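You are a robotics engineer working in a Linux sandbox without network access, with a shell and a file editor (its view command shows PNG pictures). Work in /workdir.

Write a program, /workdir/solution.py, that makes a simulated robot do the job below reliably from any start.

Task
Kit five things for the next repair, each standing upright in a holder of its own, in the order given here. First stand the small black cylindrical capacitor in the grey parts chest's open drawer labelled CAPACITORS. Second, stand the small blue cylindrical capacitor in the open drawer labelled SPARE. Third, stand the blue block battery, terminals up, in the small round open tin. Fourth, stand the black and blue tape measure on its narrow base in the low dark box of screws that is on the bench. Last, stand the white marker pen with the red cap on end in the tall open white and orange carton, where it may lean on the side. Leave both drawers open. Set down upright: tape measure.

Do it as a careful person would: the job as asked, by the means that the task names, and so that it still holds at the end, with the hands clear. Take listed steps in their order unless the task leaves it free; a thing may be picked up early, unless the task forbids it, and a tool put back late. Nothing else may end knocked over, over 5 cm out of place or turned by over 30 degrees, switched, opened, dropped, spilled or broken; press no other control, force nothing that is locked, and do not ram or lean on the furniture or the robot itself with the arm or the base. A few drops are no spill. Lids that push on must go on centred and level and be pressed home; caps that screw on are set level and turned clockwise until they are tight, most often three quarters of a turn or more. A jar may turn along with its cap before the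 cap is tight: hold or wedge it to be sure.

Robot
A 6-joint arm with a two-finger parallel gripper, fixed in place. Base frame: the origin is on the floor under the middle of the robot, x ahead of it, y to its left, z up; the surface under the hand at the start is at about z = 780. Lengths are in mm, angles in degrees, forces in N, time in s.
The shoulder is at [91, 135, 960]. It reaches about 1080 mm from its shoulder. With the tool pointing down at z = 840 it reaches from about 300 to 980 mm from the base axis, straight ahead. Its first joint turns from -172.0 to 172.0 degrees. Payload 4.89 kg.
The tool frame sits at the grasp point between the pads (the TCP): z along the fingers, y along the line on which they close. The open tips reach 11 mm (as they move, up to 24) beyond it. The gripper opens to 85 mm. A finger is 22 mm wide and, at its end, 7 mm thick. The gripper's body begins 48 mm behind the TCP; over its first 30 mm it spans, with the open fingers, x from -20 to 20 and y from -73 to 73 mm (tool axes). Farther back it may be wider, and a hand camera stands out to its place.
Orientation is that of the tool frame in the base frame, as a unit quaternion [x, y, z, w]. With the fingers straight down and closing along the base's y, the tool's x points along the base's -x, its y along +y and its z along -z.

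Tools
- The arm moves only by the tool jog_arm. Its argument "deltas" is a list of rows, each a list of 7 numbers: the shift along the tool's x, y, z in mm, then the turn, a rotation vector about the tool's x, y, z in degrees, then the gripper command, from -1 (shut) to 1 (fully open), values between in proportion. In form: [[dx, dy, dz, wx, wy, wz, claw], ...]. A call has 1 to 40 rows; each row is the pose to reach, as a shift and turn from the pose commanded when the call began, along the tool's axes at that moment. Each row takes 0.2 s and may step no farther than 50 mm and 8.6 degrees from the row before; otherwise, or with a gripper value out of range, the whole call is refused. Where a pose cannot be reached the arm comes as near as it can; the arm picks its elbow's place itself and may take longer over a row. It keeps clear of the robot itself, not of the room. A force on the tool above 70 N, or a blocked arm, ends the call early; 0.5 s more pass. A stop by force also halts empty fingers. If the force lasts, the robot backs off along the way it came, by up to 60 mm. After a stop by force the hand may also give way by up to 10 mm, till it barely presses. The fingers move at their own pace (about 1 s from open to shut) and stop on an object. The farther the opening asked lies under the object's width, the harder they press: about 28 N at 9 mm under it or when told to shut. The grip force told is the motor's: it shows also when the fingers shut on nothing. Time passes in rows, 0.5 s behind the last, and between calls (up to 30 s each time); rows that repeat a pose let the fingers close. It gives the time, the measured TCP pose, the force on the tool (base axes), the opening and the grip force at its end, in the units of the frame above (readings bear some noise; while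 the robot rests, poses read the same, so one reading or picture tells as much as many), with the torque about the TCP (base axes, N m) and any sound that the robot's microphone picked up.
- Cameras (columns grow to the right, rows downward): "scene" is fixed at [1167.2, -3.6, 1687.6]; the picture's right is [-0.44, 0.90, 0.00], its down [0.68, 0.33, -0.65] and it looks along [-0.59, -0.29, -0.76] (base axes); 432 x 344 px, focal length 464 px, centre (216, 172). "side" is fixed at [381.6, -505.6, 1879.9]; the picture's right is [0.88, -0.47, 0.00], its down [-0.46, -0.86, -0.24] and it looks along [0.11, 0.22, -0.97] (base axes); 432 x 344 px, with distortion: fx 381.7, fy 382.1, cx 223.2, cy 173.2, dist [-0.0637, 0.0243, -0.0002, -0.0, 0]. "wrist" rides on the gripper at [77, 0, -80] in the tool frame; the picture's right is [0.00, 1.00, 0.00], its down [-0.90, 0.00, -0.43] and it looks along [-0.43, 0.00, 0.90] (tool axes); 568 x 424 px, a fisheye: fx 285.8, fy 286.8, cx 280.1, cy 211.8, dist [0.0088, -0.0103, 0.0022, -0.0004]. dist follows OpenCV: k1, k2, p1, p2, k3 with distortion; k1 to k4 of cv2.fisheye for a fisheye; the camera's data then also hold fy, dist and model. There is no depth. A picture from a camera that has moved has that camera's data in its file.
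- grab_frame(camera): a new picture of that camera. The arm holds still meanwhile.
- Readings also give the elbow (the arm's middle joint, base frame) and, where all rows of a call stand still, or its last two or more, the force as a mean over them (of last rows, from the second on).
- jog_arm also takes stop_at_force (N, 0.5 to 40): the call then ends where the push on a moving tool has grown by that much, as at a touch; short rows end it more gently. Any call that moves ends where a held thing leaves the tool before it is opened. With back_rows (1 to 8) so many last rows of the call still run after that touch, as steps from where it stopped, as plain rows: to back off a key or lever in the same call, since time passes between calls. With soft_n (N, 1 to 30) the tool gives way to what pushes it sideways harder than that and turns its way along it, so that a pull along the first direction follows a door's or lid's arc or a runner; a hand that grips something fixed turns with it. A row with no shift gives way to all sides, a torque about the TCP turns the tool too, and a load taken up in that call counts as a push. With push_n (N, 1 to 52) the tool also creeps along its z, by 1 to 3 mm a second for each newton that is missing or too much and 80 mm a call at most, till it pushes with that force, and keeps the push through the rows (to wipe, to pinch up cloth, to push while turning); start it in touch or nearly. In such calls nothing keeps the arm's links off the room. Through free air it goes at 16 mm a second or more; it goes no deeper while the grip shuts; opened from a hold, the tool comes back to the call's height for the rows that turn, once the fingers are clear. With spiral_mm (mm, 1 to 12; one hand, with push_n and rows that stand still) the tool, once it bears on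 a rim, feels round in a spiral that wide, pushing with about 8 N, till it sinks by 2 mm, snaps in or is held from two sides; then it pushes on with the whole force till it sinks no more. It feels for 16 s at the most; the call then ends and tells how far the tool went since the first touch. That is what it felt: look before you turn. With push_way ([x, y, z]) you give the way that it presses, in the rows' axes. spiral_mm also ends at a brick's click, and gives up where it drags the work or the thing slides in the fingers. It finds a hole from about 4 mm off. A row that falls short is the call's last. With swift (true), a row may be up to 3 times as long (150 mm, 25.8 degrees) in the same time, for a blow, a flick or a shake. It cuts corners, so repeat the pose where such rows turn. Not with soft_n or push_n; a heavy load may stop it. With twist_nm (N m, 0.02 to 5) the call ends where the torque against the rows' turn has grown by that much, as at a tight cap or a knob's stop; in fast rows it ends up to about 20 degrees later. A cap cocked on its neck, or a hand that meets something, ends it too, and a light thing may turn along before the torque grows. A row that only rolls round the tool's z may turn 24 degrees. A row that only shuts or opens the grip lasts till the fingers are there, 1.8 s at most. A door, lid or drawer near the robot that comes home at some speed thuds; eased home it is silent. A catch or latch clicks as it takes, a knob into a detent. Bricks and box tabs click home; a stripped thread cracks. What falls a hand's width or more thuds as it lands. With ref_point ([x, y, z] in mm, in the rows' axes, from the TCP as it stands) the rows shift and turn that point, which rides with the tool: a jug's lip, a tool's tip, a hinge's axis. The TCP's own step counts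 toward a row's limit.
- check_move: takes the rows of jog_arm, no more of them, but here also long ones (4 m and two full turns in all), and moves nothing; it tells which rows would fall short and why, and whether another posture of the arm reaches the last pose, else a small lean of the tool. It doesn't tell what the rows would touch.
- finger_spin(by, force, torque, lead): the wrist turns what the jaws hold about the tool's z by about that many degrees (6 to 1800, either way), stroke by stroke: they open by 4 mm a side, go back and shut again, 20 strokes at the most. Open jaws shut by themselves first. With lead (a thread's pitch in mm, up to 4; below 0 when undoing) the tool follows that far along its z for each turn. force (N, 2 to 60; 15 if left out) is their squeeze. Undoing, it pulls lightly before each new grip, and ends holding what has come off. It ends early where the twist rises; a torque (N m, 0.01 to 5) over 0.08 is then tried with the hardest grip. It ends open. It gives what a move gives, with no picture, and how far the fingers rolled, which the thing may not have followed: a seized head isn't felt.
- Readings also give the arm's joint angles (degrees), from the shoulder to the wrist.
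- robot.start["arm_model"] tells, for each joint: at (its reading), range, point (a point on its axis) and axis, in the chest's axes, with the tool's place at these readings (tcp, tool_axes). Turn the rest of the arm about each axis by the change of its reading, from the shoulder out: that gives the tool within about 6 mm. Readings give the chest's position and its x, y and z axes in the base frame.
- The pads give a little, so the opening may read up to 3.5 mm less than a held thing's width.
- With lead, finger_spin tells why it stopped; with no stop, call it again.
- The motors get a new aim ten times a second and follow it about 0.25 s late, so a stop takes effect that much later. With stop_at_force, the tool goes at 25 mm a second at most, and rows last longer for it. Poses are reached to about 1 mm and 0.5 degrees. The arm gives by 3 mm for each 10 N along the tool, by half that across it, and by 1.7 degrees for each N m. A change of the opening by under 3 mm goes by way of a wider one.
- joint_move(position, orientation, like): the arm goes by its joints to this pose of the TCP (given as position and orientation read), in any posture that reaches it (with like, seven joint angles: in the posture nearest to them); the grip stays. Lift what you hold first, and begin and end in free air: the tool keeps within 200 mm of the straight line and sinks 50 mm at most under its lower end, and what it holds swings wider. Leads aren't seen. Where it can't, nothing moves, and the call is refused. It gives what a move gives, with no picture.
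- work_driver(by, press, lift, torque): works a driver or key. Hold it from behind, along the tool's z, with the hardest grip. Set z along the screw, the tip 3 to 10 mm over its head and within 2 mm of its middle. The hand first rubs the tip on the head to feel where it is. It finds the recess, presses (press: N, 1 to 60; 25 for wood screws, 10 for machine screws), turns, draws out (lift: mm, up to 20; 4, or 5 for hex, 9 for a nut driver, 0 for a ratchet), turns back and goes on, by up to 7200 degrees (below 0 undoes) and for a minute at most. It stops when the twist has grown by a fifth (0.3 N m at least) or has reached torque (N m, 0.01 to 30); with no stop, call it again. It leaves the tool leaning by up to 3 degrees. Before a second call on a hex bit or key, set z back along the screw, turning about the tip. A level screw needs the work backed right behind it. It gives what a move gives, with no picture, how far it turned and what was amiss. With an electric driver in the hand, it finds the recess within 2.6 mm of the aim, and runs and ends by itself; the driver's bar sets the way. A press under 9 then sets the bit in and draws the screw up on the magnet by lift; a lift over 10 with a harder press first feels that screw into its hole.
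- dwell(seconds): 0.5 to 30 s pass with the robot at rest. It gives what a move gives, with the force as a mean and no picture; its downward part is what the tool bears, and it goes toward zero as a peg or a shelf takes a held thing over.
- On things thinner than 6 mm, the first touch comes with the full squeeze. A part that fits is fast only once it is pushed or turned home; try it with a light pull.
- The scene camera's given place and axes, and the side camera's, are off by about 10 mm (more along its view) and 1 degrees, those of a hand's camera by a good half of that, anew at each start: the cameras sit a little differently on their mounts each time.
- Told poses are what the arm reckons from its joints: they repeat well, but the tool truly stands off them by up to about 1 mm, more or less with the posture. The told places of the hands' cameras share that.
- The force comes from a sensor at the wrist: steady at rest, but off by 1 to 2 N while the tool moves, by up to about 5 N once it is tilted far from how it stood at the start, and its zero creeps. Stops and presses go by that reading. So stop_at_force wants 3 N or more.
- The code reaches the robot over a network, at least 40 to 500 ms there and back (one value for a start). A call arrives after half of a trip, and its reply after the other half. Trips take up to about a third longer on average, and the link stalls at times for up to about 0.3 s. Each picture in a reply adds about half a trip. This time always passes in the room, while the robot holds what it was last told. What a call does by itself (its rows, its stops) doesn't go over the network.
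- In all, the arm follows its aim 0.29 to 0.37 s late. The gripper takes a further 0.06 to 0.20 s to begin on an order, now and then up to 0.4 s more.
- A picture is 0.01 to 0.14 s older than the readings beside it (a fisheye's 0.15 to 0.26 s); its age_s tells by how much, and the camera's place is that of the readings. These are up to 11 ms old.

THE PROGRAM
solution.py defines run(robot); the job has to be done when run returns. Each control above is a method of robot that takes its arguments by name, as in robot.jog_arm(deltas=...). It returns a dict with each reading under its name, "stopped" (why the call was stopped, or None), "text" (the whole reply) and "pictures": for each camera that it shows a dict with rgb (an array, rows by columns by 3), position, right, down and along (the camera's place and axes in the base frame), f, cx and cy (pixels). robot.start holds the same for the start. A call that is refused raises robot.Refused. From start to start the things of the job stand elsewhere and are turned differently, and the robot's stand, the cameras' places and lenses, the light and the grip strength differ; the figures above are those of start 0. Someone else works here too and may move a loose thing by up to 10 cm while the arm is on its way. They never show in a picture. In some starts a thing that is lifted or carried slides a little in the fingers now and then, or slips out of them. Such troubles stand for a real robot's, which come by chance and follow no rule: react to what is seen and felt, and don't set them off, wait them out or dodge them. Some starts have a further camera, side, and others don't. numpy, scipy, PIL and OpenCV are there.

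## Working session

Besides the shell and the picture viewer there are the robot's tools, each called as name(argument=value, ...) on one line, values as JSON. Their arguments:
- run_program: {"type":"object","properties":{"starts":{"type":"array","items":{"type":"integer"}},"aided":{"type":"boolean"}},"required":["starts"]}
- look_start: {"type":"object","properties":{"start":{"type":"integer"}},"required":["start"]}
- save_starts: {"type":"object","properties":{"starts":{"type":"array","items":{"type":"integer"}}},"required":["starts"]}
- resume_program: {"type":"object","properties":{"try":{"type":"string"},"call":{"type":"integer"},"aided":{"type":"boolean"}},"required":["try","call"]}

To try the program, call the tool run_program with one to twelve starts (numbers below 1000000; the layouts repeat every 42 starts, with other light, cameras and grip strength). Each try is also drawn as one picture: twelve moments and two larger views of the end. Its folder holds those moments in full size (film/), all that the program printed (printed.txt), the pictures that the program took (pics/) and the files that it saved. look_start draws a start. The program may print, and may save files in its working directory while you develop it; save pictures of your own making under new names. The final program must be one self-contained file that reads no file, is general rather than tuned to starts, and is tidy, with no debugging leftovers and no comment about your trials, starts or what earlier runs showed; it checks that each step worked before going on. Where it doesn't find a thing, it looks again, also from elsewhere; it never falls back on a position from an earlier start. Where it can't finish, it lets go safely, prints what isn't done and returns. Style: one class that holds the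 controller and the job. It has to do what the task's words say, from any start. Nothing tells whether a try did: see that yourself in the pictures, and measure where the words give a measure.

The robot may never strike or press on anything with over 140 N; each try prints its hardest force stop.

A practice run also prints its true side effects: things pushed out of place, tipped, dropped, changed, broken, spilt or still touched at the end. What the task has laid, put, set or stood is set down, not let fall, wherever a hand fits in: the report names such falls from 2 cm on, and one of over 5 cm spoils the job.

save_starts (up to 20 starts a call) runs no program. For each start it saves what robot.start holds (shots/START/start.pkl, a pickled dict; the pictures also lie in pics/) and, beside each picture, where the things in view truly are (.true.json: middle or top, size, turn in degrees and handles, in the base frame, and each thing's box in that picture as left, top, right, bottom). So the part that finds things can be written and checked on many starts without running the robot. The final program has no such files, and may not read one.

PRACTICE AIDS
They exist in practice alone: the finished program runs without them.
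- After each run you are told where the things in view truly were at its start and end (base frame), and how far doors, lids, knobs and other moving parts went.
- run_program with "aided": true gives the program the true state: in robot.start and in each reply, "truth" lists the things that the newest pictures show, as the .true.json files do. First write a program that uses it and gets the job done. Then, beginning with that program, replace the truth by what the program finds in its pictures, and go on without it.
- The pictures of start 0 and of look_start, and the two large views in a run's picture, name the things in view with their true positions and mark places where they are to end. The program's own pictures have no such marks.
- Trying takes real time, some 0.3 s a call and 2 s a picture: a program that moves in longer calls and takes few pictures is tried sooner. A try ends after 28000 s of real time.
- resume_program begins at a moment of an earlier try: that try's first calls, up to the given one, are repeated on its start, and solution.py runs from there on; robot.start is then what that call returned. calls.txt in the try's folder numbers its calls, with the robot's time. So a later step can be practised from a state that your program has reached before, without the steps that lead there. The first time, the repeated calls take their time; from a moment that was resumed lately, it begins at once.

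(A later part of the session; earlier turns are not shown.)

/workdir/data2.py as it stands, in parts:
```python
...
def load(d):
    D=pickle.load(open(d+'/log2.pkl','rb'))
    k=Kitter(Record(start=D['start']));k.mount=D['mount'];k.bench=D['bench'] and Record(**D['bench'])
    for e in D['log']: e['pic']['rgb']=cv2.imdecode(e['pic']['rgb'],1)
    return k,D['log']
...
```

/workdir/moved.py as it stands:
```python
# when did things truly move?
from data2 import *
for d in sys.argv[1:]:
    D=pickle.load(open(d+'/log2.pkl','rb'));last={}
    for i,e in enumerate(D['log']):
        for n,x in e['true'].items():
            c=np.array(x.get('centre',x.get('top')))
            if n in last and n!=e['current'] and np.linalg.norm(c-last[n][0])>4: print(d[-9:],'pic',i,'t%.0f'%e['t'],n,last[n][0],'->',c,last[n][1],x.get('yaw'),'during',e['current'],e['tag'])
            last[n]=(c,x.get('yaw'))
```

```bash
cd /workdir && sed -n 800,1200p src/core.py
```

```text
        found = [sighting for ground in grounds
                 for sighting in self.sightings(thing.name, self.rests(thing), views, ground, [thing])]
        for sighting in found:
            if sighting.score > 0.3 and all(self.beside(old, sighting.place[:3]) > sighting.size[0] / 2
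                                            for old in self.first.things):
                sighting.score -= 1.5 * max(self.score(sighting, self.first.views) - 0.35, 0)
        return max(found, key=lambda sighting: sighting.score, default=Record(score=0.0))

    def mind_neighbours(self):
        """Before the hand goes down: finds anew any thing near it that was missed, and then has the move replanned."""
        strays = [thing for thing in self.obstacles() if thing.missed and self.beside(thing, self.pose[:3]) < 300]
        for thing in strays:
            self.seek(thing)
        if strays:
            raise InterruptedError(f'the {strays[0].name} seemed to have moved')

    def face_top(self, thing):
        """Looks at a fallen thing from all sides and turns its heading away from its foot, the plainer end."""
        views = self.look_round(thing.place, self.yaws(thing.place, 90, thing.place[3]), 130)
        views = [view for view in views if self.score(thing, [view]) > 0.35]
        best = self.best_sighting(thing, views, [self.around(thing.place, 40)])
        if best.score > 0.55:
            vars(thing).update(vars(best))
        if thing.rest != 'up' and thing.shape.period == 180:
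            lead = self.plainness(thing, views, 1) - self.plainness(thing, views, -1)
            thing.place[3] += 180 * (lead > 0)
            thing.unclear = abs(lead) < 0.06

    def plainness(self, thing, views, end):
        """How evenly dark or blue one end face of a lying thing is, from the views that face it."""
        length, width, height = thing.size
        across, up = np.meshgrid(*[np.linspace(-0.3, 0.3, 9)] * 2)
        face = self.world(np.dstack([0 * up + end * length / 2, across * width, (up + 0.5) * height]), thing.place)
        marks = []
        for view in views:
            if end * self.local(view.eye, thing.place)[0] > length / 2 + 0.25 * (view.eye[2] - thing.place[2]):
                pixels = self.project(view, face)
                grey = self.sample(view.grey, pixels)
                marks.append(self.sample(view.ink + view.blue, pixels).mean() - grey.std() / (grey.mean() + 1))
        return np.mean(marks) if marks else 0.6 + thing.shape.tones[1, 0]

    # Grasping

    def grasps(self, thing, plain=False):
        """Ways to take a thing: those from which it can be stood up, or if plain any from above."""
        length, width, height = thing.size
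        ways = []
        if thing.rest == 'up' or plain:
            depth = GRIP_HEIGHT[thing.name] if thing.rest == 'up' else max(3, height - 20)
            tilt = 0 if plain else self.drawer_tilt(thing)
            for yaw in self.yaws(thing.place, 10 if thing.round else 90 if plain else 180, thing.place[3]):
                span = width if abs(self.wrap(yaw - thing.place[3], 180)) < 45 else length
                if span < 75 and (span == width or thing.rest == 'up'):
                    ways.append(([0, 0, depth + tilt / 5], yaw, tilt, span, 0))
        else:
            marker = thing.name == 'marker'
            for yaw in self.yaws(thing.place, 180 if marker else 360, thing.place[3]):
                end = math.copysign(1, math.cos(math.radians(yaw - thing.place[3])))
                along = 49 if marker else max(10, length / 2.6) - length / 2
                for tilt, cost in ((-45, 0), (-38, 2), (-52, 2)) if marker else ((-52, 0), (-57, 1)):
                    lift = 2 + 11 * math.sin(math.radians(-tilt))
                    ways.append(([end * along, 0, lift], yaw, tilt, width, cost))
        options = []
        for aim, yaw, tilt, span, cost in ways:
            for spare, tight in ((20, 0), (10, 5)):
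                option = Record(aim=aim, turn=yaw - thing.place[3], tilt=tilt, width=span, opening=min(span + spare, 85),
                                cost=cost + tight + abs(yaw - self.bench.place[3]) / 60, leaning=tilt < -20)
                option.pose = self.grasp_pose(thing, option)
                options.append(option)
        return self.choose(options, lambda option: option.opening, [thing])

    def grasp_pose(self, thing, grasp):
        pose = np.r_[self.world(grasp.aim, thing.place), thing.place[3] + grasp.turn, grasp.tilt, 0]
        pose[:3] -= self.axes(pose)[:, 2] * self.tip(grasp.width)
        return pose

    def drawer_tilt(self, thing):
        """The least outward tilt with which the hand reaches over a thing's holder, if that is a drawer."""
        drawer = self.things[dict(STEPS)[thing.name]]
        if drawer.shape:
            return 0
        spot = self.world([-8, 0, 215], drawer.place)
        for tilt in range(0, 30, 5):
            if self.links(np.r_[spot, drawer.place[3], tilt, 0]) is not None:
                return tilt
        raise RuntimeError('the drawer is out of reach')

    def pick(self, thing, grasp):
        """Takes hold of a thing, checking on the way down that it and its neighbours are where they were."""
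        self.grip = grasp.opening
        self.travel(grasp.pose)
        views = [self.look()]
        if not self.confirm(thing, views):
            raise InterruptedError(f'the {thing.name} is not where it was')
        self.mind_neighbours()
        pose = self.grasp_pose(thing, grasp)
        self.move(self.at_height(pose, self.pose[2]))
        if self.creep(pose[2] + 50):
            raise InterruptedError('something is in the way of the hand')
        self.move(self.pose)
        views.append(self.look())
        if not self.confirm(thing, views[1:]):
            raise InterruptedError(f'the {thing.name} is not where it was')
        self.mind_neighbours()
        self.fit(thing, views, (1.5, 0.5))
        pose = self.grasp_pose(thing, grasp)
        self.move(self.at_height(pose, self.pose[2]))
        if self.creep(pose[2]):
            if self.pose[2] > pose[2] + 5:
                raise InterruptedError('something is in the way of the fingers')
            self.move(self.at_height(self.pose, self.pose[2] + 1.5))
        self.set_grip(0)
        if not -5 < self.reading['opening'] - grasp.width < 5:
            self.set_grip(grasp.opening)
            raise InterruptedError(f'the fingers did not close on the {thing.name}')
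        length, width, height = thing.size
        body = np.linspace(self.block(0, width, 0, height) - [length / 2, 0, 0],
                           self.block(0, width, 0, height) + [length / 2, 0, 0], 2 + int(length / 20)).reshape(-1, 3)
        end = math.copysign(length / 2, -grasp.aim[0] if thing.name == 'marker' else -1)
        points = (self.world([[0, 0, 0], [end, 0, height / 2], *body], thing.place) - self.pose[:3]) @ self.axes(self.pose)
        points[:, 1] -= points[0, 1]
        self.load = Record(thing=thing, grasp=grasp, width=self.reading['opening'], underside=points[0], foot=points[1],
                           cloud=np.unique(points[2:], axis=0), misses=0)
        self.move(self.at_height(self.pose, self.pose[2] + 25), pace=0.3)

    # Setting down

    def placing(self, spot, yaw, raised, cost=0.0):
        """The option that sets the load on a spot, either as it was found or raised onto its foot."""
        load = self.load
        pose = np.r_[spot[:3], yaw, load.grasp.tilt + 90 * raised, 0]
        pose[:3] -= self.axes(pose) @ (load.foot if raised else load.underside)
        return Record(pose=pose, spot=np.array(spot[:3]), cost=cost + abs(yaw - self.pose[3]) / 60)

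    def carry(self, goal):
        """Takes the load to above a pose, low and over empty bench away from the edges, turning it on the way."""
        start, end = (pose[:2] + (self.axes(pose) @ self.load.cloud.mean(0))[:2] for pose in (self.pose, goal))
        stops = np.vstack([self.strip(30).reshape(-1, 3)[:, :2], start, end])
        costs = 0
        for point, weight in ((start, 1.0), (end, 1.5)):
            line = np.insert(np.linspace(stops, point, 16, axis=1), 2, BENCH, axis=2)
            inland = (self.local(line, self.bench.place)[..., :2] - self.bench.corner).min(-1)
            risk = np.exp(-np.maximum(self.room(line), 0) / 30) + 2 * np.exp(-np.maximum(inland, 0) / 60)
            costs = costs + weight * np.linalg.norm(stops - point, axis=1) * (0.12 + risk.mean(1)) + 100 * risk[:, 0]
        for stop in stops[np.argsort(costs)]:
            poses = self.route(self.pose + np.r_[stop - start, 0, 0, 0, 0], goal + np.r_[stop - end, 0, 0, 0, 0], goal)
            if self.reachable(poses):
                self.move(*poses, pace=0.6)
                return
        raise RuntimeError(f'there is no way to carry the {self.load.thing.name}')

    def lower(self, option, rest, ease, spare):
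        """Feels the load down onto its spot, lets go and draws the hand up."""
        load, z = self.load, option.pose[2]
        self.move(self.at_height(option.pose, self.pose[2]))
        touched = self.creep(z + 14, 5, 5) or self.creep(z - 8, 1.2, 4)
        if not touched or self.pose[2] > z + SLIDE + 1:
            load.misses += 1
            raise InterruptedError(f'the {load.thing.name} did not come down on its place')
        if ease:
            self.move(self.at_height(self.pose, self.pose[2] + ease))
        self.load = None
        place = np.r_[option.spot, self.pose[3] - load.grasp.turn]
        vars(load.thing).update(vars(self.thing(load.thing.name, rest, place)))
        self.set_grip(load.grasp.width + spare)
        low = self.pose[2]
        if self.creep(low + 30):
            self.creep(low)
            self.set_grip(load.grasp.width + spare / 2)
            if self.creep(low + 30):
                raise RuntimeError('the fingers are caught')
        self.move(self.at_height(self.pose, low + 75), pace=0.4)

    def put_down(self, raised, accept=None):
        """Sets the load on a free spot of the bench, as it was found or raised onto its foot."""
        spots = self.strip(40).reshape(-1, 3)
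        costs = np.linalg.norm(spots[:, :2] - self.pose[:2], axis=1) / 50 - np.minimum(self.room(spots), 90) / 5
        roomy = self.room(spots) > self.load.thing.size[0] / 2 + 15
        options = [self.placing(spots[i], yaw, raised, costs[i])
                   for i in np.argsort(costs + 99 * ~roomy)[:min(roomy.sum(), 20)] for yaw in self.yaws(spots[i], 30)]
        option = self.choose(options, lambda _: self.load.width + 20, accept=accept)
        if option is None:
            raise RuntimeError('there is no free spot on the bench')
        self.carry(option.pose)
        self.look()
        self.mind_neighbours()
        try:
            self.lower(option, 'up' if raised else self.load.thing.rest, 0, 14)
        except InterruptedError:
            cell = (self.local(option.spot, self.bench.place)[:2] - self.bench.corner) / 4
            cv2.circle(self.bench.room, tuple(map(int, cell)), 16, 0, -1)
            raise

    def handy(self, option):
        """Whether the empty hand could take the load for the job from where an option sets it down."""
        load, thing = self.load, self.load.thing
        self.load, place = None, thing.place
        grasps = []
        for error in (-5, 5):
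            thing.place = np.r_[option.spot, option.pose[3] - load.grasp.turn + error]
            grasps.append(self.grasps(thing))
        self.load, thing.place = load, place
        return all(grasps)

    def put_in(self, holder):
        """Stands the load in its holder."""
        load = self.load
        if holder.shape:
            floor = [0, 0, 2.5]
            yaws = self.yaws(holder.place, holder.shape.period or 10, holder.place[3])
        else:
            floor, yaws = [-8, 0, DRAWER_FLOOR], [holder.place[3]]
        option = self.choose([self.placing(self.world(floor, holder.place), yaw, load.grasp.leaning) for yaw in yaws],
                             lambda _: load.width + 6, [holder] if holder.shape else list(self.things.values()))
        if option is None:
            raise RuntimeError('the hand has no room at the holder')
        self.carry(option.pose)
        if holder.shape:
            before = holder.place[3]
            self.expect(holder)
            option = self.placing(self.world(floor, holder.place), option.pose[3] + holder.place[3] - before,
                                  load.grasp.leaning)
            if holder.size[2] > 100:
                self.move(self.at_height(option.pose, self.pose[2]))
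                if self.creep(option.pose[2] + holder.size[2] - 25, 5, 5):
                    load.misses += 1
                    raise InterruptedError(f'the {load.thing.name} met the rim')
                self.expect(holder)
        self.lower(option, 'up', *RELEASE.get(load.thing.name, (0, 7)))

    def expect(self, holder):
        """Looks whether a loose holder and its neighbours are still in place, and finds them anew if not."""
        self.move(self.pose)
        if not self.confirm(holder, [self.look()]):
            self.creep(self.pose[2] + 40, force=20)
            self.seek(holder)
            raise InterruptedError(f'the {holder.name} is not where it was')
        self.mind_neighbours()

    def stands_in_drawer(self, thing):
        """Looks from two sides, if need be, whether a thing stands where it was set down."""
        turned = next((pose for yaw in (25, -25) if self.links(pose := self.pose + [0, 0, 0, yaw, 0, 0]) is not None),
                      self.pose)
        for pose in (self.pose, turned):
            self.travel(pose)
            best = self.best_sighting(thing, [self.look()], [self.around(thing.place, 30)])
            if best.score > 0.45 and best.rest == 'up':
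                return True
            self.grip = 85.0
        return False

    def stands_in_holder(self, thing, holder):
        """Finds a loose holder anew and looks whether the thing's colour shows in it."""
        filled = self.things[holder.name] = self.thing(holder.name, 'filled', holder.place)
        del self.things[thing.name]
        views = filled.views if self.seek(filled) else []
        self.things[thing.name] = thing
        cue, least = TELLTALE[thing.name]
        inside = self.world(self.shapes[thing.name]['up'].parts[0], filled.place)
        if sum(self.shows(view, inside, cue) - least for view in views) > 0:
            return True
        holder.place = filled.place
        self.things[holder.name] = holder
        return False

    # The job

    def stow(self, thing, holder):
        """One step of the job: gets a thing to stand in its holder, from wherever it is."""
        known, shifted = True, False
        for _ in range(20):
            try:
                if not self.load:
                    if not known and not self.seek(thing):
                        if holder.shape and self.stands_in_holder(thing, holder):
                            return
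                        raise RuntimeError(f'the {thing.name} is nowhere to be seen')
                    known = False
                    grasp = None if thing.unclear and not shifted else self.grasps(thing)
                    handy = grasp is not None
                    grasp = grasp or self.grasps(thing, plain=True)
                    if grasp is None:
                        raise RuntimeError(f'the hand has no room at the {thing.name}')
                    self.pick(thing, grasp)
                if not handy:
                    unclear = thing.unclear
                    self.put_down(False, self.handy)
                    known, shifted = not unclear, True
                elif self.load.misses > 2:
                    self.put_down(False)
                elif grasp.leaning and thing.name != 'marker':
                    self.put_down(True)
                else:
                    self.put_in(holder)
                    if self.stands_in_holder(thing, holder) if holder.shape else self.stands_in_drawer(thing):
                        return
            except InterruptedError as trouble:
                print(f'Trying again: {trouble}.')
                self.creep(self.pose[2] + 30, force=20)
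        raise RuntimeError(f'the {thing.name} would not go in')

    def withdraw(self):
        """Sets down whatever is still in the hand, on a free spot or else straight below, and takes the hand clear."""
        for attempt in range(4):
            try:
                if self.load and attempt < 2:
                    self.put_down(False)
                elif self.load:
                    self.creep(BENCH, 3, 4)
                    width, self.load = self.load.width, None
                    self.set_grip(width + 7)
                self.travel(self.pose)
                return
            except (InterruptedError, RuntimeError, self.robot.Refused) as trouble:
                print(f'While withdrawing: {trouble}.')

    def run(self):
        left = list(STEPS)
        try:
            self.survey()
            while left:
                self.stow(*(self.things[name] for name in left[0]))
                del self.things[left[0][0]]
                print('Done: {} in {}.'.format(*left.pop(0)))
        except (InterruptedError, RuntimeError, self.robot.Refused) as trouble:
            print(f'Stopped: {trouble}. Not done: ' + '; '.join(f'{thing} in {holder}' for thing, holder in left) + '.')
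        self.withdraw()


def run(robot):
    Kitter(robot).run()
```

```bash
cd /workdir && cat src/tail.py; cat data2.py; cat ed.py; cat build.sh; cat sum.sh
```

```text
# ---- development tail ----
import pickle, sys, time, traceback
np.set_printoptions(suppress=True, precision=1, linewidth=190)
DROP, ONLY = {}, None
#CONFIG


class Dev(Kitter):
    def __init__(self, robot):
        self.log, self.true, self.seen_true, self.carries = [], {}, {}, {}
        super().__init__(robot)
        self.note(robot.start)
        self.keep(robot.start['pictures']['wrist'], 'start')
        self.drop = dict(DROP)

    def note(self, r):
        if 'truth' not in r: return
        names = {'block battery': 'battery', 'small tin': 'tin', 'tape measure': 'tape measure', 'box of wood screws': 'screw box', 'marker pen': 'marker', 'light bulb box': 'carton', 'capacitors drawer': 'CAPACITORS', 'spare drawer': 'SPARE'}
        self.raw = r['truth']
        caps = [x for x in r['truth'] if x['name'] == 'capacitor']
        if len(caps) == 2: self.true['black capacitor'], self.true['blue capacitor'] = caps
        elif caps:
            k = [n for n in ('black capacitor', 'blue capacitor') if n in self.true]
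            same = [n for n in k if self.true[n]['centre'] == caps[0]['centre']]
            if k and not same and getattr(self, 'current', '') in k: self.true[self.current] = caps[0]
        for x in r['truth']:
            if x.get('centre', [0, 0, 0])[2] < 1200 and x['name'] in names and ('top' if 'drawer' in x['name'] else 'centre') in x: self.true[names[x['name']]] = x

    def keep(self, p, tag):
        p = dict(p); p['rgb'] = cv2.imencode('.png', p['rgb'])[1]
        self.log.append(dict(tag=tag, pic=p, pose=self.pose.copy(), opening=self.reading['opening'], true=dict(self.true), t=self.reading['time_s'], cloud=self.load.cloud if self.load else None, current=getattr(self, 'current', ''),
                             things={k: (getattr(t, 'rest', None), t.place.copy(), t.size) for k, t in self.things.items()}))

    def err(self, name):
        t, x = self.things.get(name), self.true.get(name)
        if t is None or x is None: return ''
        c = np.array(x.get('centre', x.get('top')))
        per = t.shape.period if t.shape else 90
        return 'ERR %s %.1f tilt %s' % (t.place[:2] - c[:2], self.wrap(t.place[3] - x.get('yaw', 0), per) if per else 0, x.get('tilt'))

    def shoot(self):
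        r = self.robot.grab_frame(camera='wrist')
        self.note(r)
        tag = '/'.join(f.name for f in traceback.extract_stack()[-4:-1] if f.name not in ('look', '<listcomp>'))
        self.keep(r['pictures']['wrist'], tag)
        print('  PIC', len(self.log) - 1, tag)
        return r['pictures']['wrist'], self.pose.copy(), self.reading['opening']

    def send(self, poses, **kw):
        try:
            return super().send(poses, **kw)
        finally:
            r = self.reading; self.note(r)
            print('    t%.1f' % r['time_s'], sys._getframe(2).f_code.co_name, sys._getframe(1).f_code.co_name, self.pose, 'off', (self.pose - poses[-1])[:3], 'F', r['ft_force'], 'w', r['opening'], (r['stopped'] or '')[:50], [l for l in r['text'].split('\n') if 'hear' in l] or '')

    def sightings(self, name, rests, views, points, skip=()):
        f = super().sightings(name, rests, views, points, skip)
        u = []
        for t in f:
            if all(np.linalg.norm(t.place[:2] - o.place[:2]) > 5 or t.rest != o.rest for o in u): u.append(t)
        print('  SEE', name, len(views), ' | '.join('%s %s %.2f' % (t.rest, t.place[[0, 1, 3]].round(), t.score) for t in u[:3]))
        return f

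    def best_sighting(self, thing, views, grounds):
        b = super().best_sighting(thing, views, grounds)
        if b.score: print('  BEST', thing.name, b.rest, b.place[[0, 1, 3]].round(), '%.2f' % b.score, 'old %.2f' % self.score(b, self.first.views))
        return b

    def confirm(self, thing, views):
        old = thing.place.copy()
        ok = super().confirm(thing, views)
        print('  CONFIRM', thing.name, ok, '%.2f' % self.score(thing, views), 'by', (thing.place - old)[[0, 1, 3]], self.err(thing.name))
        return ok

    def shows(self, view, points, cue):
        s = super().shows(view, points, cue); print('  SHOWS', cue, '%.3f' % s); return s

    def word_length(self, views, drawer):
        s = super().word_length(views, drawer); print('  WORD', drawer, '%.2f' % s); return s

    def survey(self):
        super().survey()
        print('BENCH', self.bench.place, self.bench.length, 'MOUNT', self.mount)
        for k, t in self.things.items(): print('THING', k, t.place, '%.2f' % getattr(t, 'score', 0), self.err(k))

    def seek(self, thing):
        r = super().seek(thing)
        x = self.true.get(thing.name, {})
        print('SOUGHT', thing.name, thing.rest, thing.place, '%.2f' % getattr(thing, 'score', 0), 'NOT FOUND' if not r else self.err(thing.name), x.get('centre'))
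        return r

    def pick(self, thing, grasp):
        print('PICK', thing.name, thing.rest, grasp.pose, grasp.opening, 'gap %.1f' % self.gap(self.hand(grasp.opening) @ self.axes(grasp.pose).T + grasp.pose[:3], [thing]))
        super().pick(thing, grasp)

    def put_in(self, holder):
        name = self.load.thing.name
        self.practice(None, name) if self.drop.get(name) else super().put_in(holder)

    def plainness(self, thing, views, end):
        s = super().plainness(thing, views, end); print('  END', thing.name, thing.rest, end, '%.2f' % s); return s

    def look(self):
        v = super().look()
        seen = [(t.name, self.score(t, [v]), t.missed) for t in self.obstacles() if t.shape and self.in_sight(t, v)]
        print('  WATCH', ' '.join('%s %.2f%s' % (n[:7].replace(' ', '_'), s, '!' * int(m)) for n, s, m in seen))
        return v

    def practice(self, goal, name):
        height, tilt, roll = self.drop[name].pop(0)
        spots = self.strip(40).reshape(-1, 3)
        s = spots[np.argmax(np.minimum(self.room(spots), 100) - np.linalg.norm(spots[:, :2] - self.pose[:2], axis=1) / 20)]
        self.carry(np.r_[s[:2], self.pose[2:]])
        self.move(np.r_[s[:2], BENCH + height, self.pose[3], self.pose[4] + tilt, roll])
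        print('PRACTICE DROP', name)
        load, self.load = self.load, None
        self.set_grip(85)
        self.move(np.r_[s[:2], BENCH + 200, self.pose[3], 0, 0])
        load.thing.place[:2] = s[:2]
        raise InterruptedError('practice drop')

    def lower(self, option, rest, ease, spare):
        name = self.load.thing.name
        print('LOWER', name, option.pose)
        super().lower(option, rest, ease, spare)
        if self.true:
            r = self.robot.grab_frame(camera='wrist'); self.note(r)
            print('AFTER', [(n[:7], self.true[n].get('centre', self.true[n].get('top')), self.true[n].get('tilt')) for n in (name, dict(STEPS)[name]) if n in self.true])

    def stow(self, thing, holder):
        self.current = thing.name
        if ONLY and thing.name not in ONLY: return
        super().stow(thing, holder)
        print('TRUE', self.true.get(thing.name, ''))


def run(robot):
    job = Dev(robot)
    try:
        job.run()
    except Exception:
        traceback.print_exc(file=sys.stdout)
    finally:
        pickle.dump(dict(log=job.log, mount=job.mount, bench=job.bench and vars(job.bench), start={k: v for k, v in robot.start.items() if k != 'pictures'}), open('log2.pkl', 'wb'))
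        print('cpu', time.process_time())
        print('\n' * 2600 + '.')
import sys; sys.path.insert(0,'/workdir/src')
from core import *
import pickle,glob
np.set_printoptions(suppress=True, precision=2, linewidth=190)
def load(d):
    D=pickle.load(open(d+'/log2.pkl','rb'))
    k=Kitter(Record(start=D['start']));k.mount=D['mount'];k.bench=D['bench'] and Record(**D['bench'])
    for e in D['log']: e['pic']['rgb']=cv2.imdecode(e['pic']['rgb'],1)
    return k,D['log']
def view(k,e):
    k.load=Record(cloud=e['cloud'],thing=None) if e['cloud'] is not None else None
    v=k.view(e['pic'],e['pose'],e['opening']);k.load=None
    return v
def restore(k,e):
    k.things={n:(k.thing(n,r,p) if r else k.fixture(p,s)) for n,(r,p,s) in e['things'].items()};k.pose=e['pose'].copy()
if __name__=='__main__':
    d,cols,scale=sys.argv[1],int(sys.argv[2]),float(sys.argv[3]);k,L=load(d);ims=[]
    for a in sys.argv[4:]:
        r=[int(x) for x in a.split('-')]
        for i in range(r[0],min(r[-1]+1,len(L))):
            im=cv2.resize(L[i]['pic']['rgb'][...,::-1],None,fx=scale,fy=scale,interpolation=cv2.INTER_AREA if scale<1 else cv2.INTER_CUBIC)
            cv2.putText(im,f"{i} {L[i]['tag'][-24:]}",(4,14),0,.45,(0,255,255),1);ims.append(im)
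    while len(ims)%cols: ims.append(ims[0]*0)
    cv2.imwrite('/workdir/v/a.png',np.vstack([np.hstack(ims[i:i+cols]) for i in range(0,len(ims),cols)]))
class Ed:
    def __init__(s,f='/workdir/src/core.py'): s.f=f;s.s=open(f).read()
    def rep(s,a,b):
        assert s.s.count(a)==1,(s.s.count(a),a);s.s=s.s.replace(a,b)
    def fun(s,name,new):
        import re
        m=re.search(r'(    @staticmethod\n)?    def %s\(.*?\n(?=\n    (def |@|# )|\n\ndef )'%name,s.s,re.S);assert m,name
        s.s=s.s[:m.start()]+new.strip('\n')+'\n'+s.s[m.end():] if new.strip() else s.s[:m.start()]+s.s[m.end()+1:]
    def __enter__(s): return s
    def __exit__(s,*a):
        if a[0] is None: open(s.f,'w').write(s.s)
#!/bin/bash
# ./build.sh [python config line]  -> development build;  ./build.sh final -> the program alone
cd /workdir
if [ "$1" = final ]; then cp src/core.py solution.py; else cat src/core.py src/tail.py | sed "s/^#CONFIG/$1/" > solution.py; fi
python3 -m py_compile solution.py && wc -l solution.py
#!/bin/bash
# one-line-per-event summary of tries
for d in "$@"; do echo "== $d"; grep -E "^(SOUGHT|Stopped|Trying|While|Traceback|[A-Za-z]*Error|AFTER|PICK)|CONFIRM.*False|CONFIRM.*True 0\.[0-6]|SHOWS blue 0.0[0-4]| END |hear" $d/printed.txt | grep -vE "^SOUGHT.*filled.* (0\.[789]|1\.0)" | python3 -c "
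import sys,re
out=[]
for l in sys.stdin:
    l=re.sub(' +',' ',l.strip())
    if l.startswith('AFTER'):
        a=eval(l[6:]);z={'tin':799,'screw b':806,'carton':839}
        bad=[x for x in a if x[0] in z and (abs(x[1][2]-z[x[0]])>1 or (x[2] or 0)>2)]
        if bad: out.append('LIFTED '+str(a))
        continue
    if l.startswith('PICK'):
        g=float(l.split()[-1]);p=re.search(r'\[(.*)\]',l).group(1).split()
        out.append('P:%s/%s/%s%s'%(l.split()[1][:4],l.split('[')[0].split()[-1],p[4].rstrip('.'),' gap%g'%g if g<8 else ''));continue
    out.append('\n '+l.replace('Trying again: the','!').replace(' out of the fingers.','')[:120])
print(' '.join(out))"; python3 moved.py $d; done
```

```bash
cd /workdir && grep -v '^$' runs/018_start18/printed.txt | tail -45 | cut -c1-220; echo ======; grep -v '^$' runs/018_start24/printed.txt | tail -45 | cut -c1-260
```

```text
THING ('CAPACITORS', 'wall', 43) [ 758.8 -542.6  780.   -44.7] 0.00 
THING ('back of the bench', -1) [  252.6 -1195.    780.    -44.7] 0.00 
THING ('back of the bench', 1) [1209.2 -228.4  780.   -44.7] 0.00 
THING tin [ 387.2 -410.8  780.   -46. ] 1.00 ERR [-0.8  0.2] 0.0 tilt 0
THING marker [731.7  99.7 780.   26. ] 0.99 ERR [-1.3  0.7] 0.0 tilt 0
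THING screw box [ 549.  -153.7  780.    31.2] 0.97 ERR [-3.  -0.7] -0.8 tilt 0
THING carton [ 682.6 -216.3  780.    -5.3] 0.96 ERR [ 0.6 -0.3] -0.3 tilt 0
THING black capacitor [ 312.7 -446.2  780.   -46. ] 0.95 ERR [-1.3 -1.2] 0.0 tilt 0
THING blue capacitor [ 350.5 -276.5  780.   -46. ] 0.94 ERR [-1.5 -0.5] 0.0 tilt 0
THING tape measure [607.5 -36.1 780.   34.4] 0.93 ERR [-0.5 -0.1] -0.6 tilt 1
THING battery [ 445.3 -131.2  780.    11.6] 0.91 ERR [-0.7 -0.2] -0.4 tilt 0
PICK black capacitor up [ 312.7 -446.2  809.5  -46.     0.     0. ] 36.0 gap 12.1
    t76.8 travel move [ 312.7 -446.2  949.2  -46.     0.1   -0. ] off [ 0.1 -0.1  0. ] F [0.2, -0.1, -0.2] w 36.5  
  PIC 17 pick
  WATCH tin 0.94 black_c 0.99 blue_ca 0.94
  SEE black capacitor 1 up [ 313. -446.  -46.] 1.00 | side [ 312. -444.  131.] 0.65 | side [ 310. -451.   67.] 0.62
  BEST black capacitor up [ 313. -446.  -46.] 1.00 old 0.95
  CONFIRM black capacitor True 1.00 by [0.4 0.  0. ] ERR [-1.  -1.2] 0.0 tilt 0
    t78.7 pick move [ 313.5 -446.3  949.2  -46.     0.1   -0. ] off [ 0.4 -0.1  0. ] F [0.4, -0.5, 0.0] w 36.5  
    t83.1 pick creep [ 313.4 -446.4  859.7  -46.     0.2   -0.1] off [-0.1 -0.1  0.2] F [0.1, -0.3, 0.0] w 36.5  
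    t84.5 pick move [ 313.3 -446.4  859.8  -46.     0.2   -0.1] off [-0.  -0.1  0.1] F [0.0, -0.5, 0.0] w 36.5  
  PIC 18 pick
  WATCH black_c 0.97 blue_ca 0.98
  SEE black capacitor 1 up [ 313. -446.  -46.] 0.98 | side [ 313. -447.  -36.] 0.67 | side [ 309. -451.   63.] 0.51
  BEST black capacitor up [ 313. -446.  -46.] 0.98 old 0.95
  CONFIRM black capacitor True 0.98 by [0.1 0.1 0. ] ERR [-0.8 -1.1] 0.0 tilt 0
    t86.4 pick move [ 313.3 -446.3  859.8  -46.1   -0.1    0.1] off [ 0.1 -0.2  0.1] F [0.0, 0.1, 0.4] w 36.5  
    t89.4 pick creep [ 313.1 -446.2  809.4  -46.1   -0.1    0.1] off [-0.1  0.  -0. ] F [0.1, -0.2, 0.0] w 36.5  
    t91.4 pick set_grip [ 313.  -446.2  809.4  -46.1   -0.1    0.2] off [-0.1  0.  -0.1] F [0.5, -0.4, 0.4] w 15.9  
    t93.4 pick move [ 312.9 -446.   834.4  -46.1   -0.2    0.2] off [-0.1  0.2  0. ] F [0.4, -0.5, -0.7] w 15.9  
Stopped: there is no way to carry the black capacitor. Not done: black capacitor in CAPACITORS; blue capacitor in SPARE; battery in tin; tape measure in screw box; marker in carton.
    t128.8 carry move [ 441.  -308.9  860.5  -59.9    0.     0. ] off [-0.4  0.1  0. ] F [0.3, -0.3, 0.1] w 15.9  
  PIC 19 put_down
  WATCH blue_ca 0.99
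LOWER black capacitor [ 441.4 -309.1  809.4  -60.     0.     0. ]
    t130.5 lower move [ 441.  -308.9  860.5  -59.9    0.     0. ] off [-0.4  0.1  0. ] F [0.1, -0.2, -0.4] w 15.9  
    t132.9 lower creep [ 440.8 -308.7  823.6  -59.8    0.     0.1] off [-0.2  0.2  0.2] F [0.7, -0.3, 0.0] w 15.9  
    t136.4 lower creep [ 441.  -309.   809.3  -59.7    0.1    0.1] off [ 0.2 -0.3  7.9] F [0.6, 0.5, -0.1] w 15.9 stopped in row 14: the force on the tool changed b 
    t138.2 lower set_grip [ 441.  -309.1  809.3  -59.7    0.1    0.1] off [ 0.  -0.1  0. ] F [0.5, 0.0, -0.4] w 30.4  
    t140.2 lower creep [ 440.9 -309.   839.5  -59.7    0.1    0.1] off [-0.1  0.1  0.1] F [0.6, 0.4, -1.3] w 30.4  
    t142.4 lower move [ 440.8 -308.7  884.4  -59.7    0.1    0.1] off [-0.1  0.3  0. ] F [0.4, -0.5, -1.1] w 30.4  
AFTER [('black c', [441.0, -309.0, 798.0], 0), ('CAPACIT', [729.0, -572.0, 900.0], None)]
    t144.9 travel move [ 440.7 -308.7  948.6  -59.7    0.1    0.1] off [-0.  -0.1 -0.1] F [0.4, 0.0, -0.7] w 30.4  
cpu 51.611490266
.
======
  SEE blue capacitor 3 side [ 765. -296.  -57.] 0.50 | side [ 776. -312.  -51.] 0.44 | up [ 712. -210.  -46.] 0.41
  BEST blue capacitor side [ 765. -296.  -57.] 0.50 old 0.00
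    t85.5 travel move [ 675.    -3.9 1060.1  -85.8  -10.   -15. ] off [ 0.  -0.3  0.1] F [0.8, -0.1, 0.6] w 85.2  
  PIC 20 survey/sweep/visit
    t88.3 travel move [ 684.1 -161.4 1040.1  -45.9  -20.    -0. ] off [-0.3 -0.2  0.1] F [0.2, 0.3, -0.4] w 85.2  
  PIC 21 survey/sweep/visit
    t90.8 travel move [ 589.5 -210.5 1060.   -21.2  -10.     0.1] off [-0.3  0.5  0. ] F [-0.3, 0.3, -0.1] w 85.2  
  PIC 22 survey/sweep/visit
    t94.0 travel move [ 439.3 -203.1 1040.   -75.9   -0.1   -0. ] off [-0.2  0.  -0. ] F [1.1, -0.5, 0.0] w 85.2  
  PIC 23 survey/sweep/visit
    t96.9 travel move [ 483.6 -396.6 1039.8  -45.9  -25.    -0.2] off [-0.1  0.1 -0.2] F [0.0, -0.1, -0.9] w 85.2  
  PIC 24 survey/sweep/visit
    t99.7 travel move [ 319.6 -374.1 1060.   -46.1   10.    18.1] off [-0.1  0.4 -0. ] F [1.2, -0.6, -0.2] w 85.2  
  PIC 25 survey/sweep/visit
  SEE blue capacitor 6 up [ 457. -401.  -46.] 0.54 | up [ 286. -290.  -46.] 0.52 | up [ 924. -154.  -46.] 0.50
    t104.4 travel move [ 415.7 -429.9  953.6   34.5    5.5   -0.1] off [-0.1 -0.   0.3] F [0.0, 0.5, -0.2] w 85.2  
  PIC 26 look_round
  WATCH tin 0.98 battery 0.98 black_c 0.71
    t108.7 travel move [ 432.6 -358.   953.4  -60.2    5.6   -0.1] off [ 0.3 -0.   0.1] F [0.5, 0.4, -0.1] w 85.2  
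  PIC 27 look_round
  WATCH tin 1.00 battery 0.98
    t113.0 travel move [ 502.4 -380.6  953.2 -155.3    5.6   -0. ] off [-0.1 -0.2 -0.2] F [0.1, 0.0, -0.4] w 85.2  
  PIC 28 look_round
  WATCH battery 0.96 black_c 0.70
  SEE blue capacitor 3 up [ 455. -395.  -46.] 0.66 | up [ 471. -388.  -46.] 0.59 | side [ 452. -399.   95.] 0.48
  BEST blue capacitor up [ 455. -395.  -46.] 0.66 old 0.00
    t116.2 travel move [ 333.3 -274.6  953.2 -162.2    5.6   -0.1] off [ 0.1  0.  -0.1] F [0.6, 0.5, -0.1] w 85.2  
  PIC 29 look_round
  WATCH tin 1.00 battery 0.96 black_c 1.00
    t120.5 travel move [ 266.  -243.9  953.3  -67.1    5.5    0. ] off [-0.1  0.  -0. ] F [0.7, 0.4, 0.2] w 85.2  
  PIC 30 look_round
  WATCH tin 0.91 black_c 1.00
    t124.8 travel move [ 241.7 -313.3  953.2   27.7    5.6   -0.1] off [ 0.2  0.  -0.1] F [0.2, 0.2, -0.4] w 85.2  
  PIC 31 look_round
  WATCH tin 0.92 black_c 0.99
  SEE blue capacitor 3 up [ 274. -297.  -46.] 0.83 | up [ 326. -259.  -46.] 0.58 | side [ 269. -299.   25.] 0.56
  BEST blue capacitor up [ 274. -297.  -46.] 0.83 old 0.00
    t129.9 travel move [ 878.2 -131.9  953.3  -24.9    5.6   -0. ] off [-0.2  0.9 -0. ] F [-0.2, 0.5, -0.4] w 85.2  
  PIC 32 look_round
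  WATCH 
    t133.6 travel move [ 888.4 -159.4 1043.6  -72.6   -7.1   -0.3] off [-15.1  29.1  -0.7] F [0.2, 0.2, -0.5] w 85.2  
Stopped: the arm did not get there. Not done: black capacitor in CAPACITORS; blue capacitor in SPARE; battery in tin; tape measure in screw box; marker in carton.
    t134.9 travel move [ 888.5 -159.2 1043.5  -72.6   -7.1   -0.3] off [ 0.1  0.2 -0. ] F [0.0, 0.1, -0.3] w 85.2  
cpu 18.180013967
.
```

```bash
cd /workdir && grep -v '^$' runs/018_start29/printed.txt | tail -32 | cut -c1-220; echo ======; grep -v '^$' runs/018_start25/printed.txt | tail -90 | cut -c1-230
```

```text
    t69.8 travel move [ 569.3 -160.9  953.5  -33.9    5.6   -0.1] off [ 0.  -0.   0.2] F [0.6, -0.5, 0.1] w 85.1  
  PIC 15 look_round
  WATCH blue_ca 1.00 battery 1.00 carton 0.95 tape_me 1.00
    t74.6 travel move [ 586.7 -232.3  953.3   61.     5.6   -0.1] off [ 0.   0.1 -0.1] F [-0.2, 0.0, 0.5] w 85.1  
  PIC 16 look_round
  WATCH tape_me 0.85
  SEE black capacitor 3 up [ 612. -188.  -46.] 0.78 | side [ 607. -192.   51.] 0.55 | side [ 615. -191.  -37.] 0.53
  BEST black capacitor up [ 612. -188.  -46.] 0.78 old 0.00
BENCH [ 623.8 -167.9  780.   -46. ] 1077.9229686304016 MOUNT [ 6.4  2.6  8.6  0.1  0.3 -0.2]
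THING chest [ 716.3 -767.3  780.   -44.7] 0.00 
THING SPARE [ 557.8 -742.7  780.   -44.7] 0.00 ERR [-1.2  0.3] 0.3 tilt None
THING ('SPARE', 'wall', 0) [ 516.6 -701.9  780.   -44.7] 0.00 
THING ('SPARE', 'wall', -43) [ 527.6 -773.2  780.   -44.7] 0.00 
THING ('SPARE', 'wall', 43) [ 588.1 -712.1  780.   -44.7] 0.00 
THING CAPACITORS [ 692.5 -608.   780.   -44.7] 0.00 ERR [-0.5  0. ] 0.3 tilt None
THING ('CAPACITORS', 'wall', 0) [ 651.3 -567.2  780.   -44.7] 0.00 
THING ('CAPACITORS', 'wall', -43) [ 662.3 -638.5  780.   -44.7] 0.00 
THING ('CAPACITORS', 'wall', 43) [ 722.8 -577.4  780.   -44.7] 0.00 
THING ('back of the bench', -1) [  216.7 -1229.5   780.    -44.7] 0.00 
THING ('back of the bench', 1) [1173.3 -262.9  780.   -44.7] 0.00 
THING tin [ 297.7 -494.   780.   -46. ] 1.00 ERR [-1.3  0. ] 0.0 tilt 0
THING blue capacitor [ 407.2 -423.   780.   -46. ] 0.99 ERR [-1.8  0. ] 0.0 tilt 0
THING battery [ 401.9 -335.   780.    64.2] 0.97 ERR [-1.1  0. ] 1.2 tilt 0
THING carton [ 702.6 -183.4  780.   -16.6] 0.96 ERR [-1.4 -1.4] -0.6 tilt 0
THING tape measure [ 579.  -220.9  780.   -48.9] 0.96 ERR [-2.   0.1] 0.1 tilt 1
THING marker [765.4 124.6 780.  166.7] 0.96 ERR [-0.6 -1.4] -0.3 tilt 0
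THING screw box [ 454.4 -483.9  780.    46.2] 0.94 ERR [-2.6  0.1] 0.2 tilt 0
THING black capacitor [ 611.6 -188.   780.   -46. ] 0.78 ERR [-0.4  0. ] 0.0 tilt 0
Stopped: the hand has no room at the black capacitor. Not done: black capacitor in CAPACITORS; blue capacitor in SPARE; battery in tin; tape measure in screw box; marker in carton.
    t77.5 travel move [ 586.7 -232.3  953.2   60.9    5.6   -0.1] off [ 0.   0.1 -0. ] F [-0.3, 0.2, 0.2] w 85.1  
cpu 16.028166052
.
======
  BEST battery up [ 614. -131.   88.] 0.99 old 0.00
SOUGHT battery up [ 614.2 -131.4  780.    87.6] 0.99 ERR [0.2 0.6] -2.4 tilt 0 [614.0, -132.0, 804.0]
PICK battery up [ 614.2 -131.4  834.4  -92.4    0.     0. ] 37.5 gap 30.3
    t378.9 travel move [ 613.9 -131.3  949.   -92.4    0.     0.1] off [-0.3  0.2  0. ] F [0.8, 0.3, -0.3] w 37.9  
  PIC 45 pick
  WATCH battery 0.99 tape_me 0.76
  SEE battery 1 up [ 614. -133.   90.] 1.00 | edge [ 614. -141.   91.] 0.75 | edge [ 614. -130.   91.] 0.74
  BEST battery up [ 614. -133.   90.] 1.00 old 0.00
  CONFIRM battery True 1.00 by [0.  0.  3.7] ERR [0.2 0.6] 1.3 tilt 0
    t381.7 pick move [ 613.9 -131.3  949.   -88.7   -0.     0.1] off [-0.3  0.2  0. ] F [0.0, -0.6, 0.2] w 37.9  
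    t385.1 pick creep [ 613.9 -131.4  884.3  -88.7   -0.     0.1] off [ 0.1 -0.1 -0.1] F [0.2, -0.1, 1.1] w 37.9  
    t386.5 pick move [ 614.  -131.4  884.3  -88.7   -0.     0.1] off [ 0.  -0.1 -0. ] F [0.3, 0.1, 0.8] w 37.9  
  PIC 46 pick
  WATCH battery 1.00
  SEE battery 1 up [ 614. -131.   91.] 1.00 | edge [ 615. -133.   91.] 0.78 | edge [ 615. -141.   93.] 0.76
  BEST battery up [ 614. -131.   91.] 1.00 old 0.00
  CONFIRM battery True 1.00 by [0.2 0.  0. ] ERR [0.4 0.6] 1.3 tilt 0
    t388.7 pick move [ 614.2 -131.5  884.3  -88.7   -0.     0.1] off [-0.2 -0.  -0. ] F [0.2, 0.4, 1.4] w 37.9  
    t391.5 pick creep [ 614.4 -131.5  834.7  -88.7   -0.     0.1] off [ 0.2 -0.1  0.3] F [0.9, 0.3, 0.2] w 37.9  
    t393.6 pick set_grip [ 614.5 -131.6  834.9  -88.7   -0.     0.1] off [ 0.1 -0.   0.1] F [1.0, 0.7, 0.4] w 17.6  
    t395.6 pick move [ 614.5 -131.5  859.7  -88.7   -0.     0.2] off [-0.   0.  -0.1] F [-0.6, 0.1, 0.0] w 17.6  
    t403.3 carry move [ 374.2 -327.9  917.7  -85.4   -0.    -0. ] off [-0.1  0.2 -0.7] F [0.6, 0.6, 0.1] w 17.6  
    t404.7 expect move [ 374.2 -327.8  917.4  -85.3   -0.1   -0.1] off [-0.1  0.1 -0.4] F [0.5, 0.7, 0.6] w 17.6  
  PIC 47 expect
  WATCH 
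  SEE tin 1 up [ 299. -309.  -46.] 0.99 | up [ 288. -317.  -46.] 0.50 | up [ 430. -237.  -46.] 0.50
  BEST tin up [ 299. -309.  -46.] 0.99 old 0.00
  CONFIRM tin False 0.00 by [0. 0. 0.] ERR [ 76.3 -18.9] 0.0 tilt 0
    t407.4 expect creep [ 374.4 -328.   950.6  -85.2   -0.1   -0.1] off [ 0.2 -0.2 -6.8] F [0.5, 0.4, -0.4] w 0.0 stopped in row 8: the held thing left the tool; th ['heard: thud']
Trying again: the battery slipped out of the fingers.
    t409.4 stow creep [ 374.4 -328.   980.5  -85.2   -0.1   -0.1] off [ 0.   0.  -0.1] F [1.2, -0.6, -0.2] w 0.0  
    t413.1 travel move [ 420.4 -307.5  953.4 -156.2    5.6    0. ] off [0.2 0.1 0.1] F [0.2, -0.5, 0.9] w 85.2  
  PIC 48 look_round
  WATCH tin 0.00! screw_b 0.96
    t417.6 travel move [ 350.2 -284.2  953.2  -61.2    5.7   -0.1] off [-0.1 -0.2 -0.2] F [0.8, 0.1, 0.7] w 85.2  
  PIC 49 look_round
  WATCH tin 0.00! screw_b 0.99
    t422.1 travel move [ 333.  -355.8  953.5   33.6    5.7   -0.1] off [ 0.1 -0.1  0.1] F [0.2, 0.2, 0.2] w 85.2  
  PIC 50 look_round
  WATCH tin 0.00! screw_b 0.99
  SEE battery 3 side [ 361. -337.   38.] 0.31 | side [ 389. -315.   41.] 0.27 | up [ 391. -325.   27.] 0.23
  BEST battery side [ 361. -337.   38.] 0.31 old 0.00
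    t428.2 travel move [ 787.5   67.3 1059.3  -20.5  -10.1    0. ] off [-0.7  0.7 -0.7] F [-0.5, -1.2, -0.1] w 85.2  
  PIC 51 seek/sweep/visit
    t431.7 travel move [ 635.2   71.2 1039.8  -75.5    0.    -0.1] off [-0.6  0.2 -0.2] F [0.4, -0.3, 0.4] w 85.2  
  PIC 52 seek/sweep/visit
    t434.8 travel move [ 679.7 -124.2 1039.7  -45.5  -24.9    0.1] off [ 0.2  0.1 -0.3] F [-1.3, -0.2, 1.0] w 85.2  
  PIC 53 seek/sweep/visit
    t437.9 travel move [ 513.1 -105.8 1060.2  -45.4    9.9   18. ] off [ 0.2 -0.1  0.2] F [1.4, -0.1, 0.1] w 85.2  
  PIC 54 seek/sweep/visit
    t441.3 travel move [ 528.7 -272.4 1050.    -5.7  -25.    -0.1] off [ 0.1  0.3 -0. ] F [-0.8, 0.0, -0.9] w 85.2  
  PIC 55 seek/sweep/visit
    t445.6 travel move [ 348.  -239.8 1060.2  -85.4  -10.   -15. ] off [-0.1 -0.   0.2] F [0.8, 0.3, 0.4] w 85.2  
  PIC 56 seek/sweep/visit
    t448.7 travel move [ 357.  -399.8 1040.2  -45.4  -20.     0. ] off [ 0.2 -0.4  0.2] F [-1.5, 0.5, 0.3] w 85.2  
  PIC 57 seek/sweep/visit
  SEE battery 10 side [ 370. -342.   69.] 0.57 | side [ 362. -336.   34.] 0.48 | edge [ 366. -340.   33.] 0.43
  SEE battery 10 side [ 369. -343.   71.] 0.54 | edge [ 367. -340.   43.] 0.51 | up [472. -19.  62.] 0.31
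  BEST battery side [ 370. -342.   69.] 0.57 old 0.00
    t460.4 travel move [ 327.3 -368.5  953.5   32.1    5.4    0.1] off [-0.  -0.2  0.1] F [-0.2, 0.6, 0.8] w 85.2  
  PIC 58 look_round
  WATCH tin 0.00! screw_b 0.98
    t464.9 travel move [ 346.4 -297.2  953.6  -62.8    5.5    0.1] off [-0.4 -0.   0.3] F [1.1, 0.3, 1.0] w 85.2  
  PIC 59 look_round
  WATCH tin 0.00! screw_b 0.97
    t469.4 travel move [ 415.8 -322.5  953.4 -157.8    5.6    0. ] off [-0.2  0.1  0.1] F [0.7, 0.2, 0.4] w 85.2  
  PIC 60 look_round
  WATCH tin 0.00!
  SEE battery 3 side [ 389. -314.   44.] 0.25 | up [ 385. -342.   95.] 0.19 | side [ 380. -348.   95.] 0.19
  BEST battery side [ 389. -314.   44.] 0.25 old 0.00
SOUGHT battery up [ 374.4 -327.8  780.    91.3] 0.99 NOT FOUND [374.0, -328.0, 804.0]
    t472.8 travel move [ 420.2 -307.9  953.6 -156.2    5.4    0. ] off [ 0.1 -0.2  0.3] F [0.0, -0.4, 0.5] w 85.2  
  PIC 61 look_round
  WATCH tin 0.11! screw_b 0.95
    t477.2 travel move [ 350.2 -284.   953.3  -61.3    5.7   -0.1] off [-0.  0. -0.] F [1.1, 0.0, 0.1] w 85.2  
  PIC 62 look_round
  WATCH tin 0.13! screw_b 1.00
    t481.8 travel move [ 333.  -355.7  953.4   33.9    5.5   -0. ] off [ 0.2 -0.1  0.1] F [0.9, 0.7, 0.9] w 85.2  
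  PIC 63 look_round
  WATCH tin 0.11! screw_b 0.98
  SEE tin 3 filled [ 299. -309.  -46.] 1.00 | filled [ 298. -322.  -46.] 0.48 | filled [ 361. -325.  -46.] 0.34
  BEST tin filled [ 299. -309.  -46.] 1.00 old 0.00
SOUGHT tin filled [ 299.3 -309.1  780.   -45.5] 1.00 ERR [ 1.3 -0.1] 0.0 tilt 0 [298.0, -309.0, 799.0]
  SHOWS blue 0.000
  SHOWS blue 0.000
  SHOWS blue 0.000
Stopped: the battery is nowhere to be seen. Not done: battery in tin; tape measure in screw box; marker in carton.
    t483.7 travel move [ 333.1 -355.8  953.5   33.9    5.4    0. ] off [ 0.1 -0.   0. ] F [0.8, 0.8, 1.4] w 85.2  
cpu 45.893510544
.
```

```bash
cd /workdir && grep -v '^$' runs/018_start24/printed.txt | head -75 | grep -v "travel move" | cut -c1-200; python3 data2.py runs/018_start24 4 0.7 4-15; cp v/a.png v/b.png; python3 data2.py runs/018_start29 3 1 14-16; ls runs/018_start24 runs/018_start29; python3 - <<'E'
from data2 import *
k,L=load('runs/018_start24')
for n,x in L[-1]['true'].items(): print(n,x.get('centre',x.get('top')),x.get('yaw'))
E
```

```text
  PIC 1 run/survey/survey
  PIC 2 run/survey/survey
  PIC 3 run/survey/survey
  PIC 4 survey/sweep/visit
  PIC 5 survey/sweep/visit
  PIC 6 survey/sweep/visit
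  PIC 7 survey/sweep/visit
  PIC 8 survey/sweep/visit
  PIC 9 survey/sweep/visit
  PIC 10 survey/sweep/visit
  PIC 11 survey/survey/visit
  PIC 12 survey/survey/visit
  PIC 13 survey/survey/visit
  SEE chest 3 up [ 753. -733.  -45.] 0.70 | up [ 681. -660.  -45.] 0.47 | up [ 774. -660.   45.] 0.43
  SEE knob 3 up [ 548. -662.  -45.] 0.93 | up [ 682. -528.  -45.] 0.90 | up [ 690. -531.  -45.] 0.71
  WORD [ 594.4 -708.7  780.   -44.7] 3.73
  WORD [ 729.3 -574.1  780.   -44.7] 8.57
  SEE black capacitor 10 up [ 327. -259.  -46.] 0.82 | up [ 770. -303.  -46.] 0.75 | up [ 921. -153.  -46.] 0.66
  SEE blue capacitor 10 up [ 453. -385.  -46.] 0.67 | up [ 465. -387.  -46.] 0.66 | up [533. -80. -46.] 0.63
  SEE battery 10 up [ 458. -387.   -4.] 0.98 | up [ 455. -391.   89.] 0.67 | up [ 450. -386.   -4.] 0.53
  SEE tin 10 up [ 252. -349.  -46.] 1.00 | up [ 668. -120.  -46.] 0.58 | up [543. -94. -46.] 0.39
  SEE tape measure 10 up [ 544. -108.   92.] 0.95 | up [ 538. -108.   73.] 0.70 | up [ 549. -112.   61.] 0.60
  SEE screw box 10 up [ 682. -153.  -38.] 0.89 | up [ 672. -146.  -38.] 0.58 | up [ 697. -165.  -39.] 0.55
  SEE marker 10 side [787. -22. 202.] 0.89 | side [ 427. -586.  111.] 0.63 | side [ 374. -524.  -22.] 0.51
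  SEE carton 10 up [ 629. -239.  -16.] 0.92 | up [1079.   11.  -40.] 0.65 | up [1079.   36.    5.] 0.65
  PIC 14 look_round
  WATCH tin 1.00 battery 0.98
  PIC 15 look_round
  WATCH battery 0.96 tape_me 0.88
  PIC 16 look_round
  WATCH tin 1.00 battery 0.97
  SEE black capacitor 3 up [ 329. -259.  -46.] 0.95 | side [ 324. -262.   34.] 0.59 | side [ 333. -256.   34.] 0.58
  BEST black capacitor up [ 329. -259.  -46.] 0.95 old 0.00
  PIC 17 look_round
  WATCH screw_b 0.96 marker 1.00
  PIC 18 look_round
  WATCH battery 1.00 carton 0.94 marker 0.81
  PIC 19 look_round
  WATCH carton 0.89
  SEE blue capacitor 3 side [ 765. -296.  -57.] 0.50 | side [ 776. -312.  -51.] 0.44 | up [ 712. -210.  -46.] 0.41
  BEST blue capacitor side [ 765. -296.  -57.] 0.50 old 0.00
  PIC 20 survey/sweep/visit
  PIC 21 survey/sweep/visit
  PIC 22 survey/sweep/visit
  PIC 23 survey/sweep/visit
  PIC 24 survey/sweep/visit
  PIC 25 survey/sweep/visit
  SEE blue capacitor 6 up [ 457. -401.  -46.] 0.54 | up [ 286. -290.  -46.] 0.52 | up [ 924. -154.  -46.] 0.50
  PIC 26 look_round
runs/018_start24:
calls.txt
film
film.png
log2.pkl
pics
printed.txt
solution.py

runs/018_start29:
calls.txt
film
film.png
log2.pkl
pics
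printed.txt
solution.py
black capacitor [328.0, -257.0, 798.0] -108.0
blue capacitor [274.0, -295.0, 798.0] -86.0
CAPACITORS [729.0, -572.0, 900.0] -135.0
SPARE [594.0, -707.0, 900.0] -135.0
battery [458.0, -386.0, 804.0] 171.0
tin [252.0, -348.0, 799.0] -41.0
tape measure [543.0, -107.0, 813.0] -86.0
screw box [682.0, -153.0, 806.0] 141.0
marker [786.0, -20.0, 789.0] -158.0
carton [630.0, -240.0, 839.0] 165.0
```

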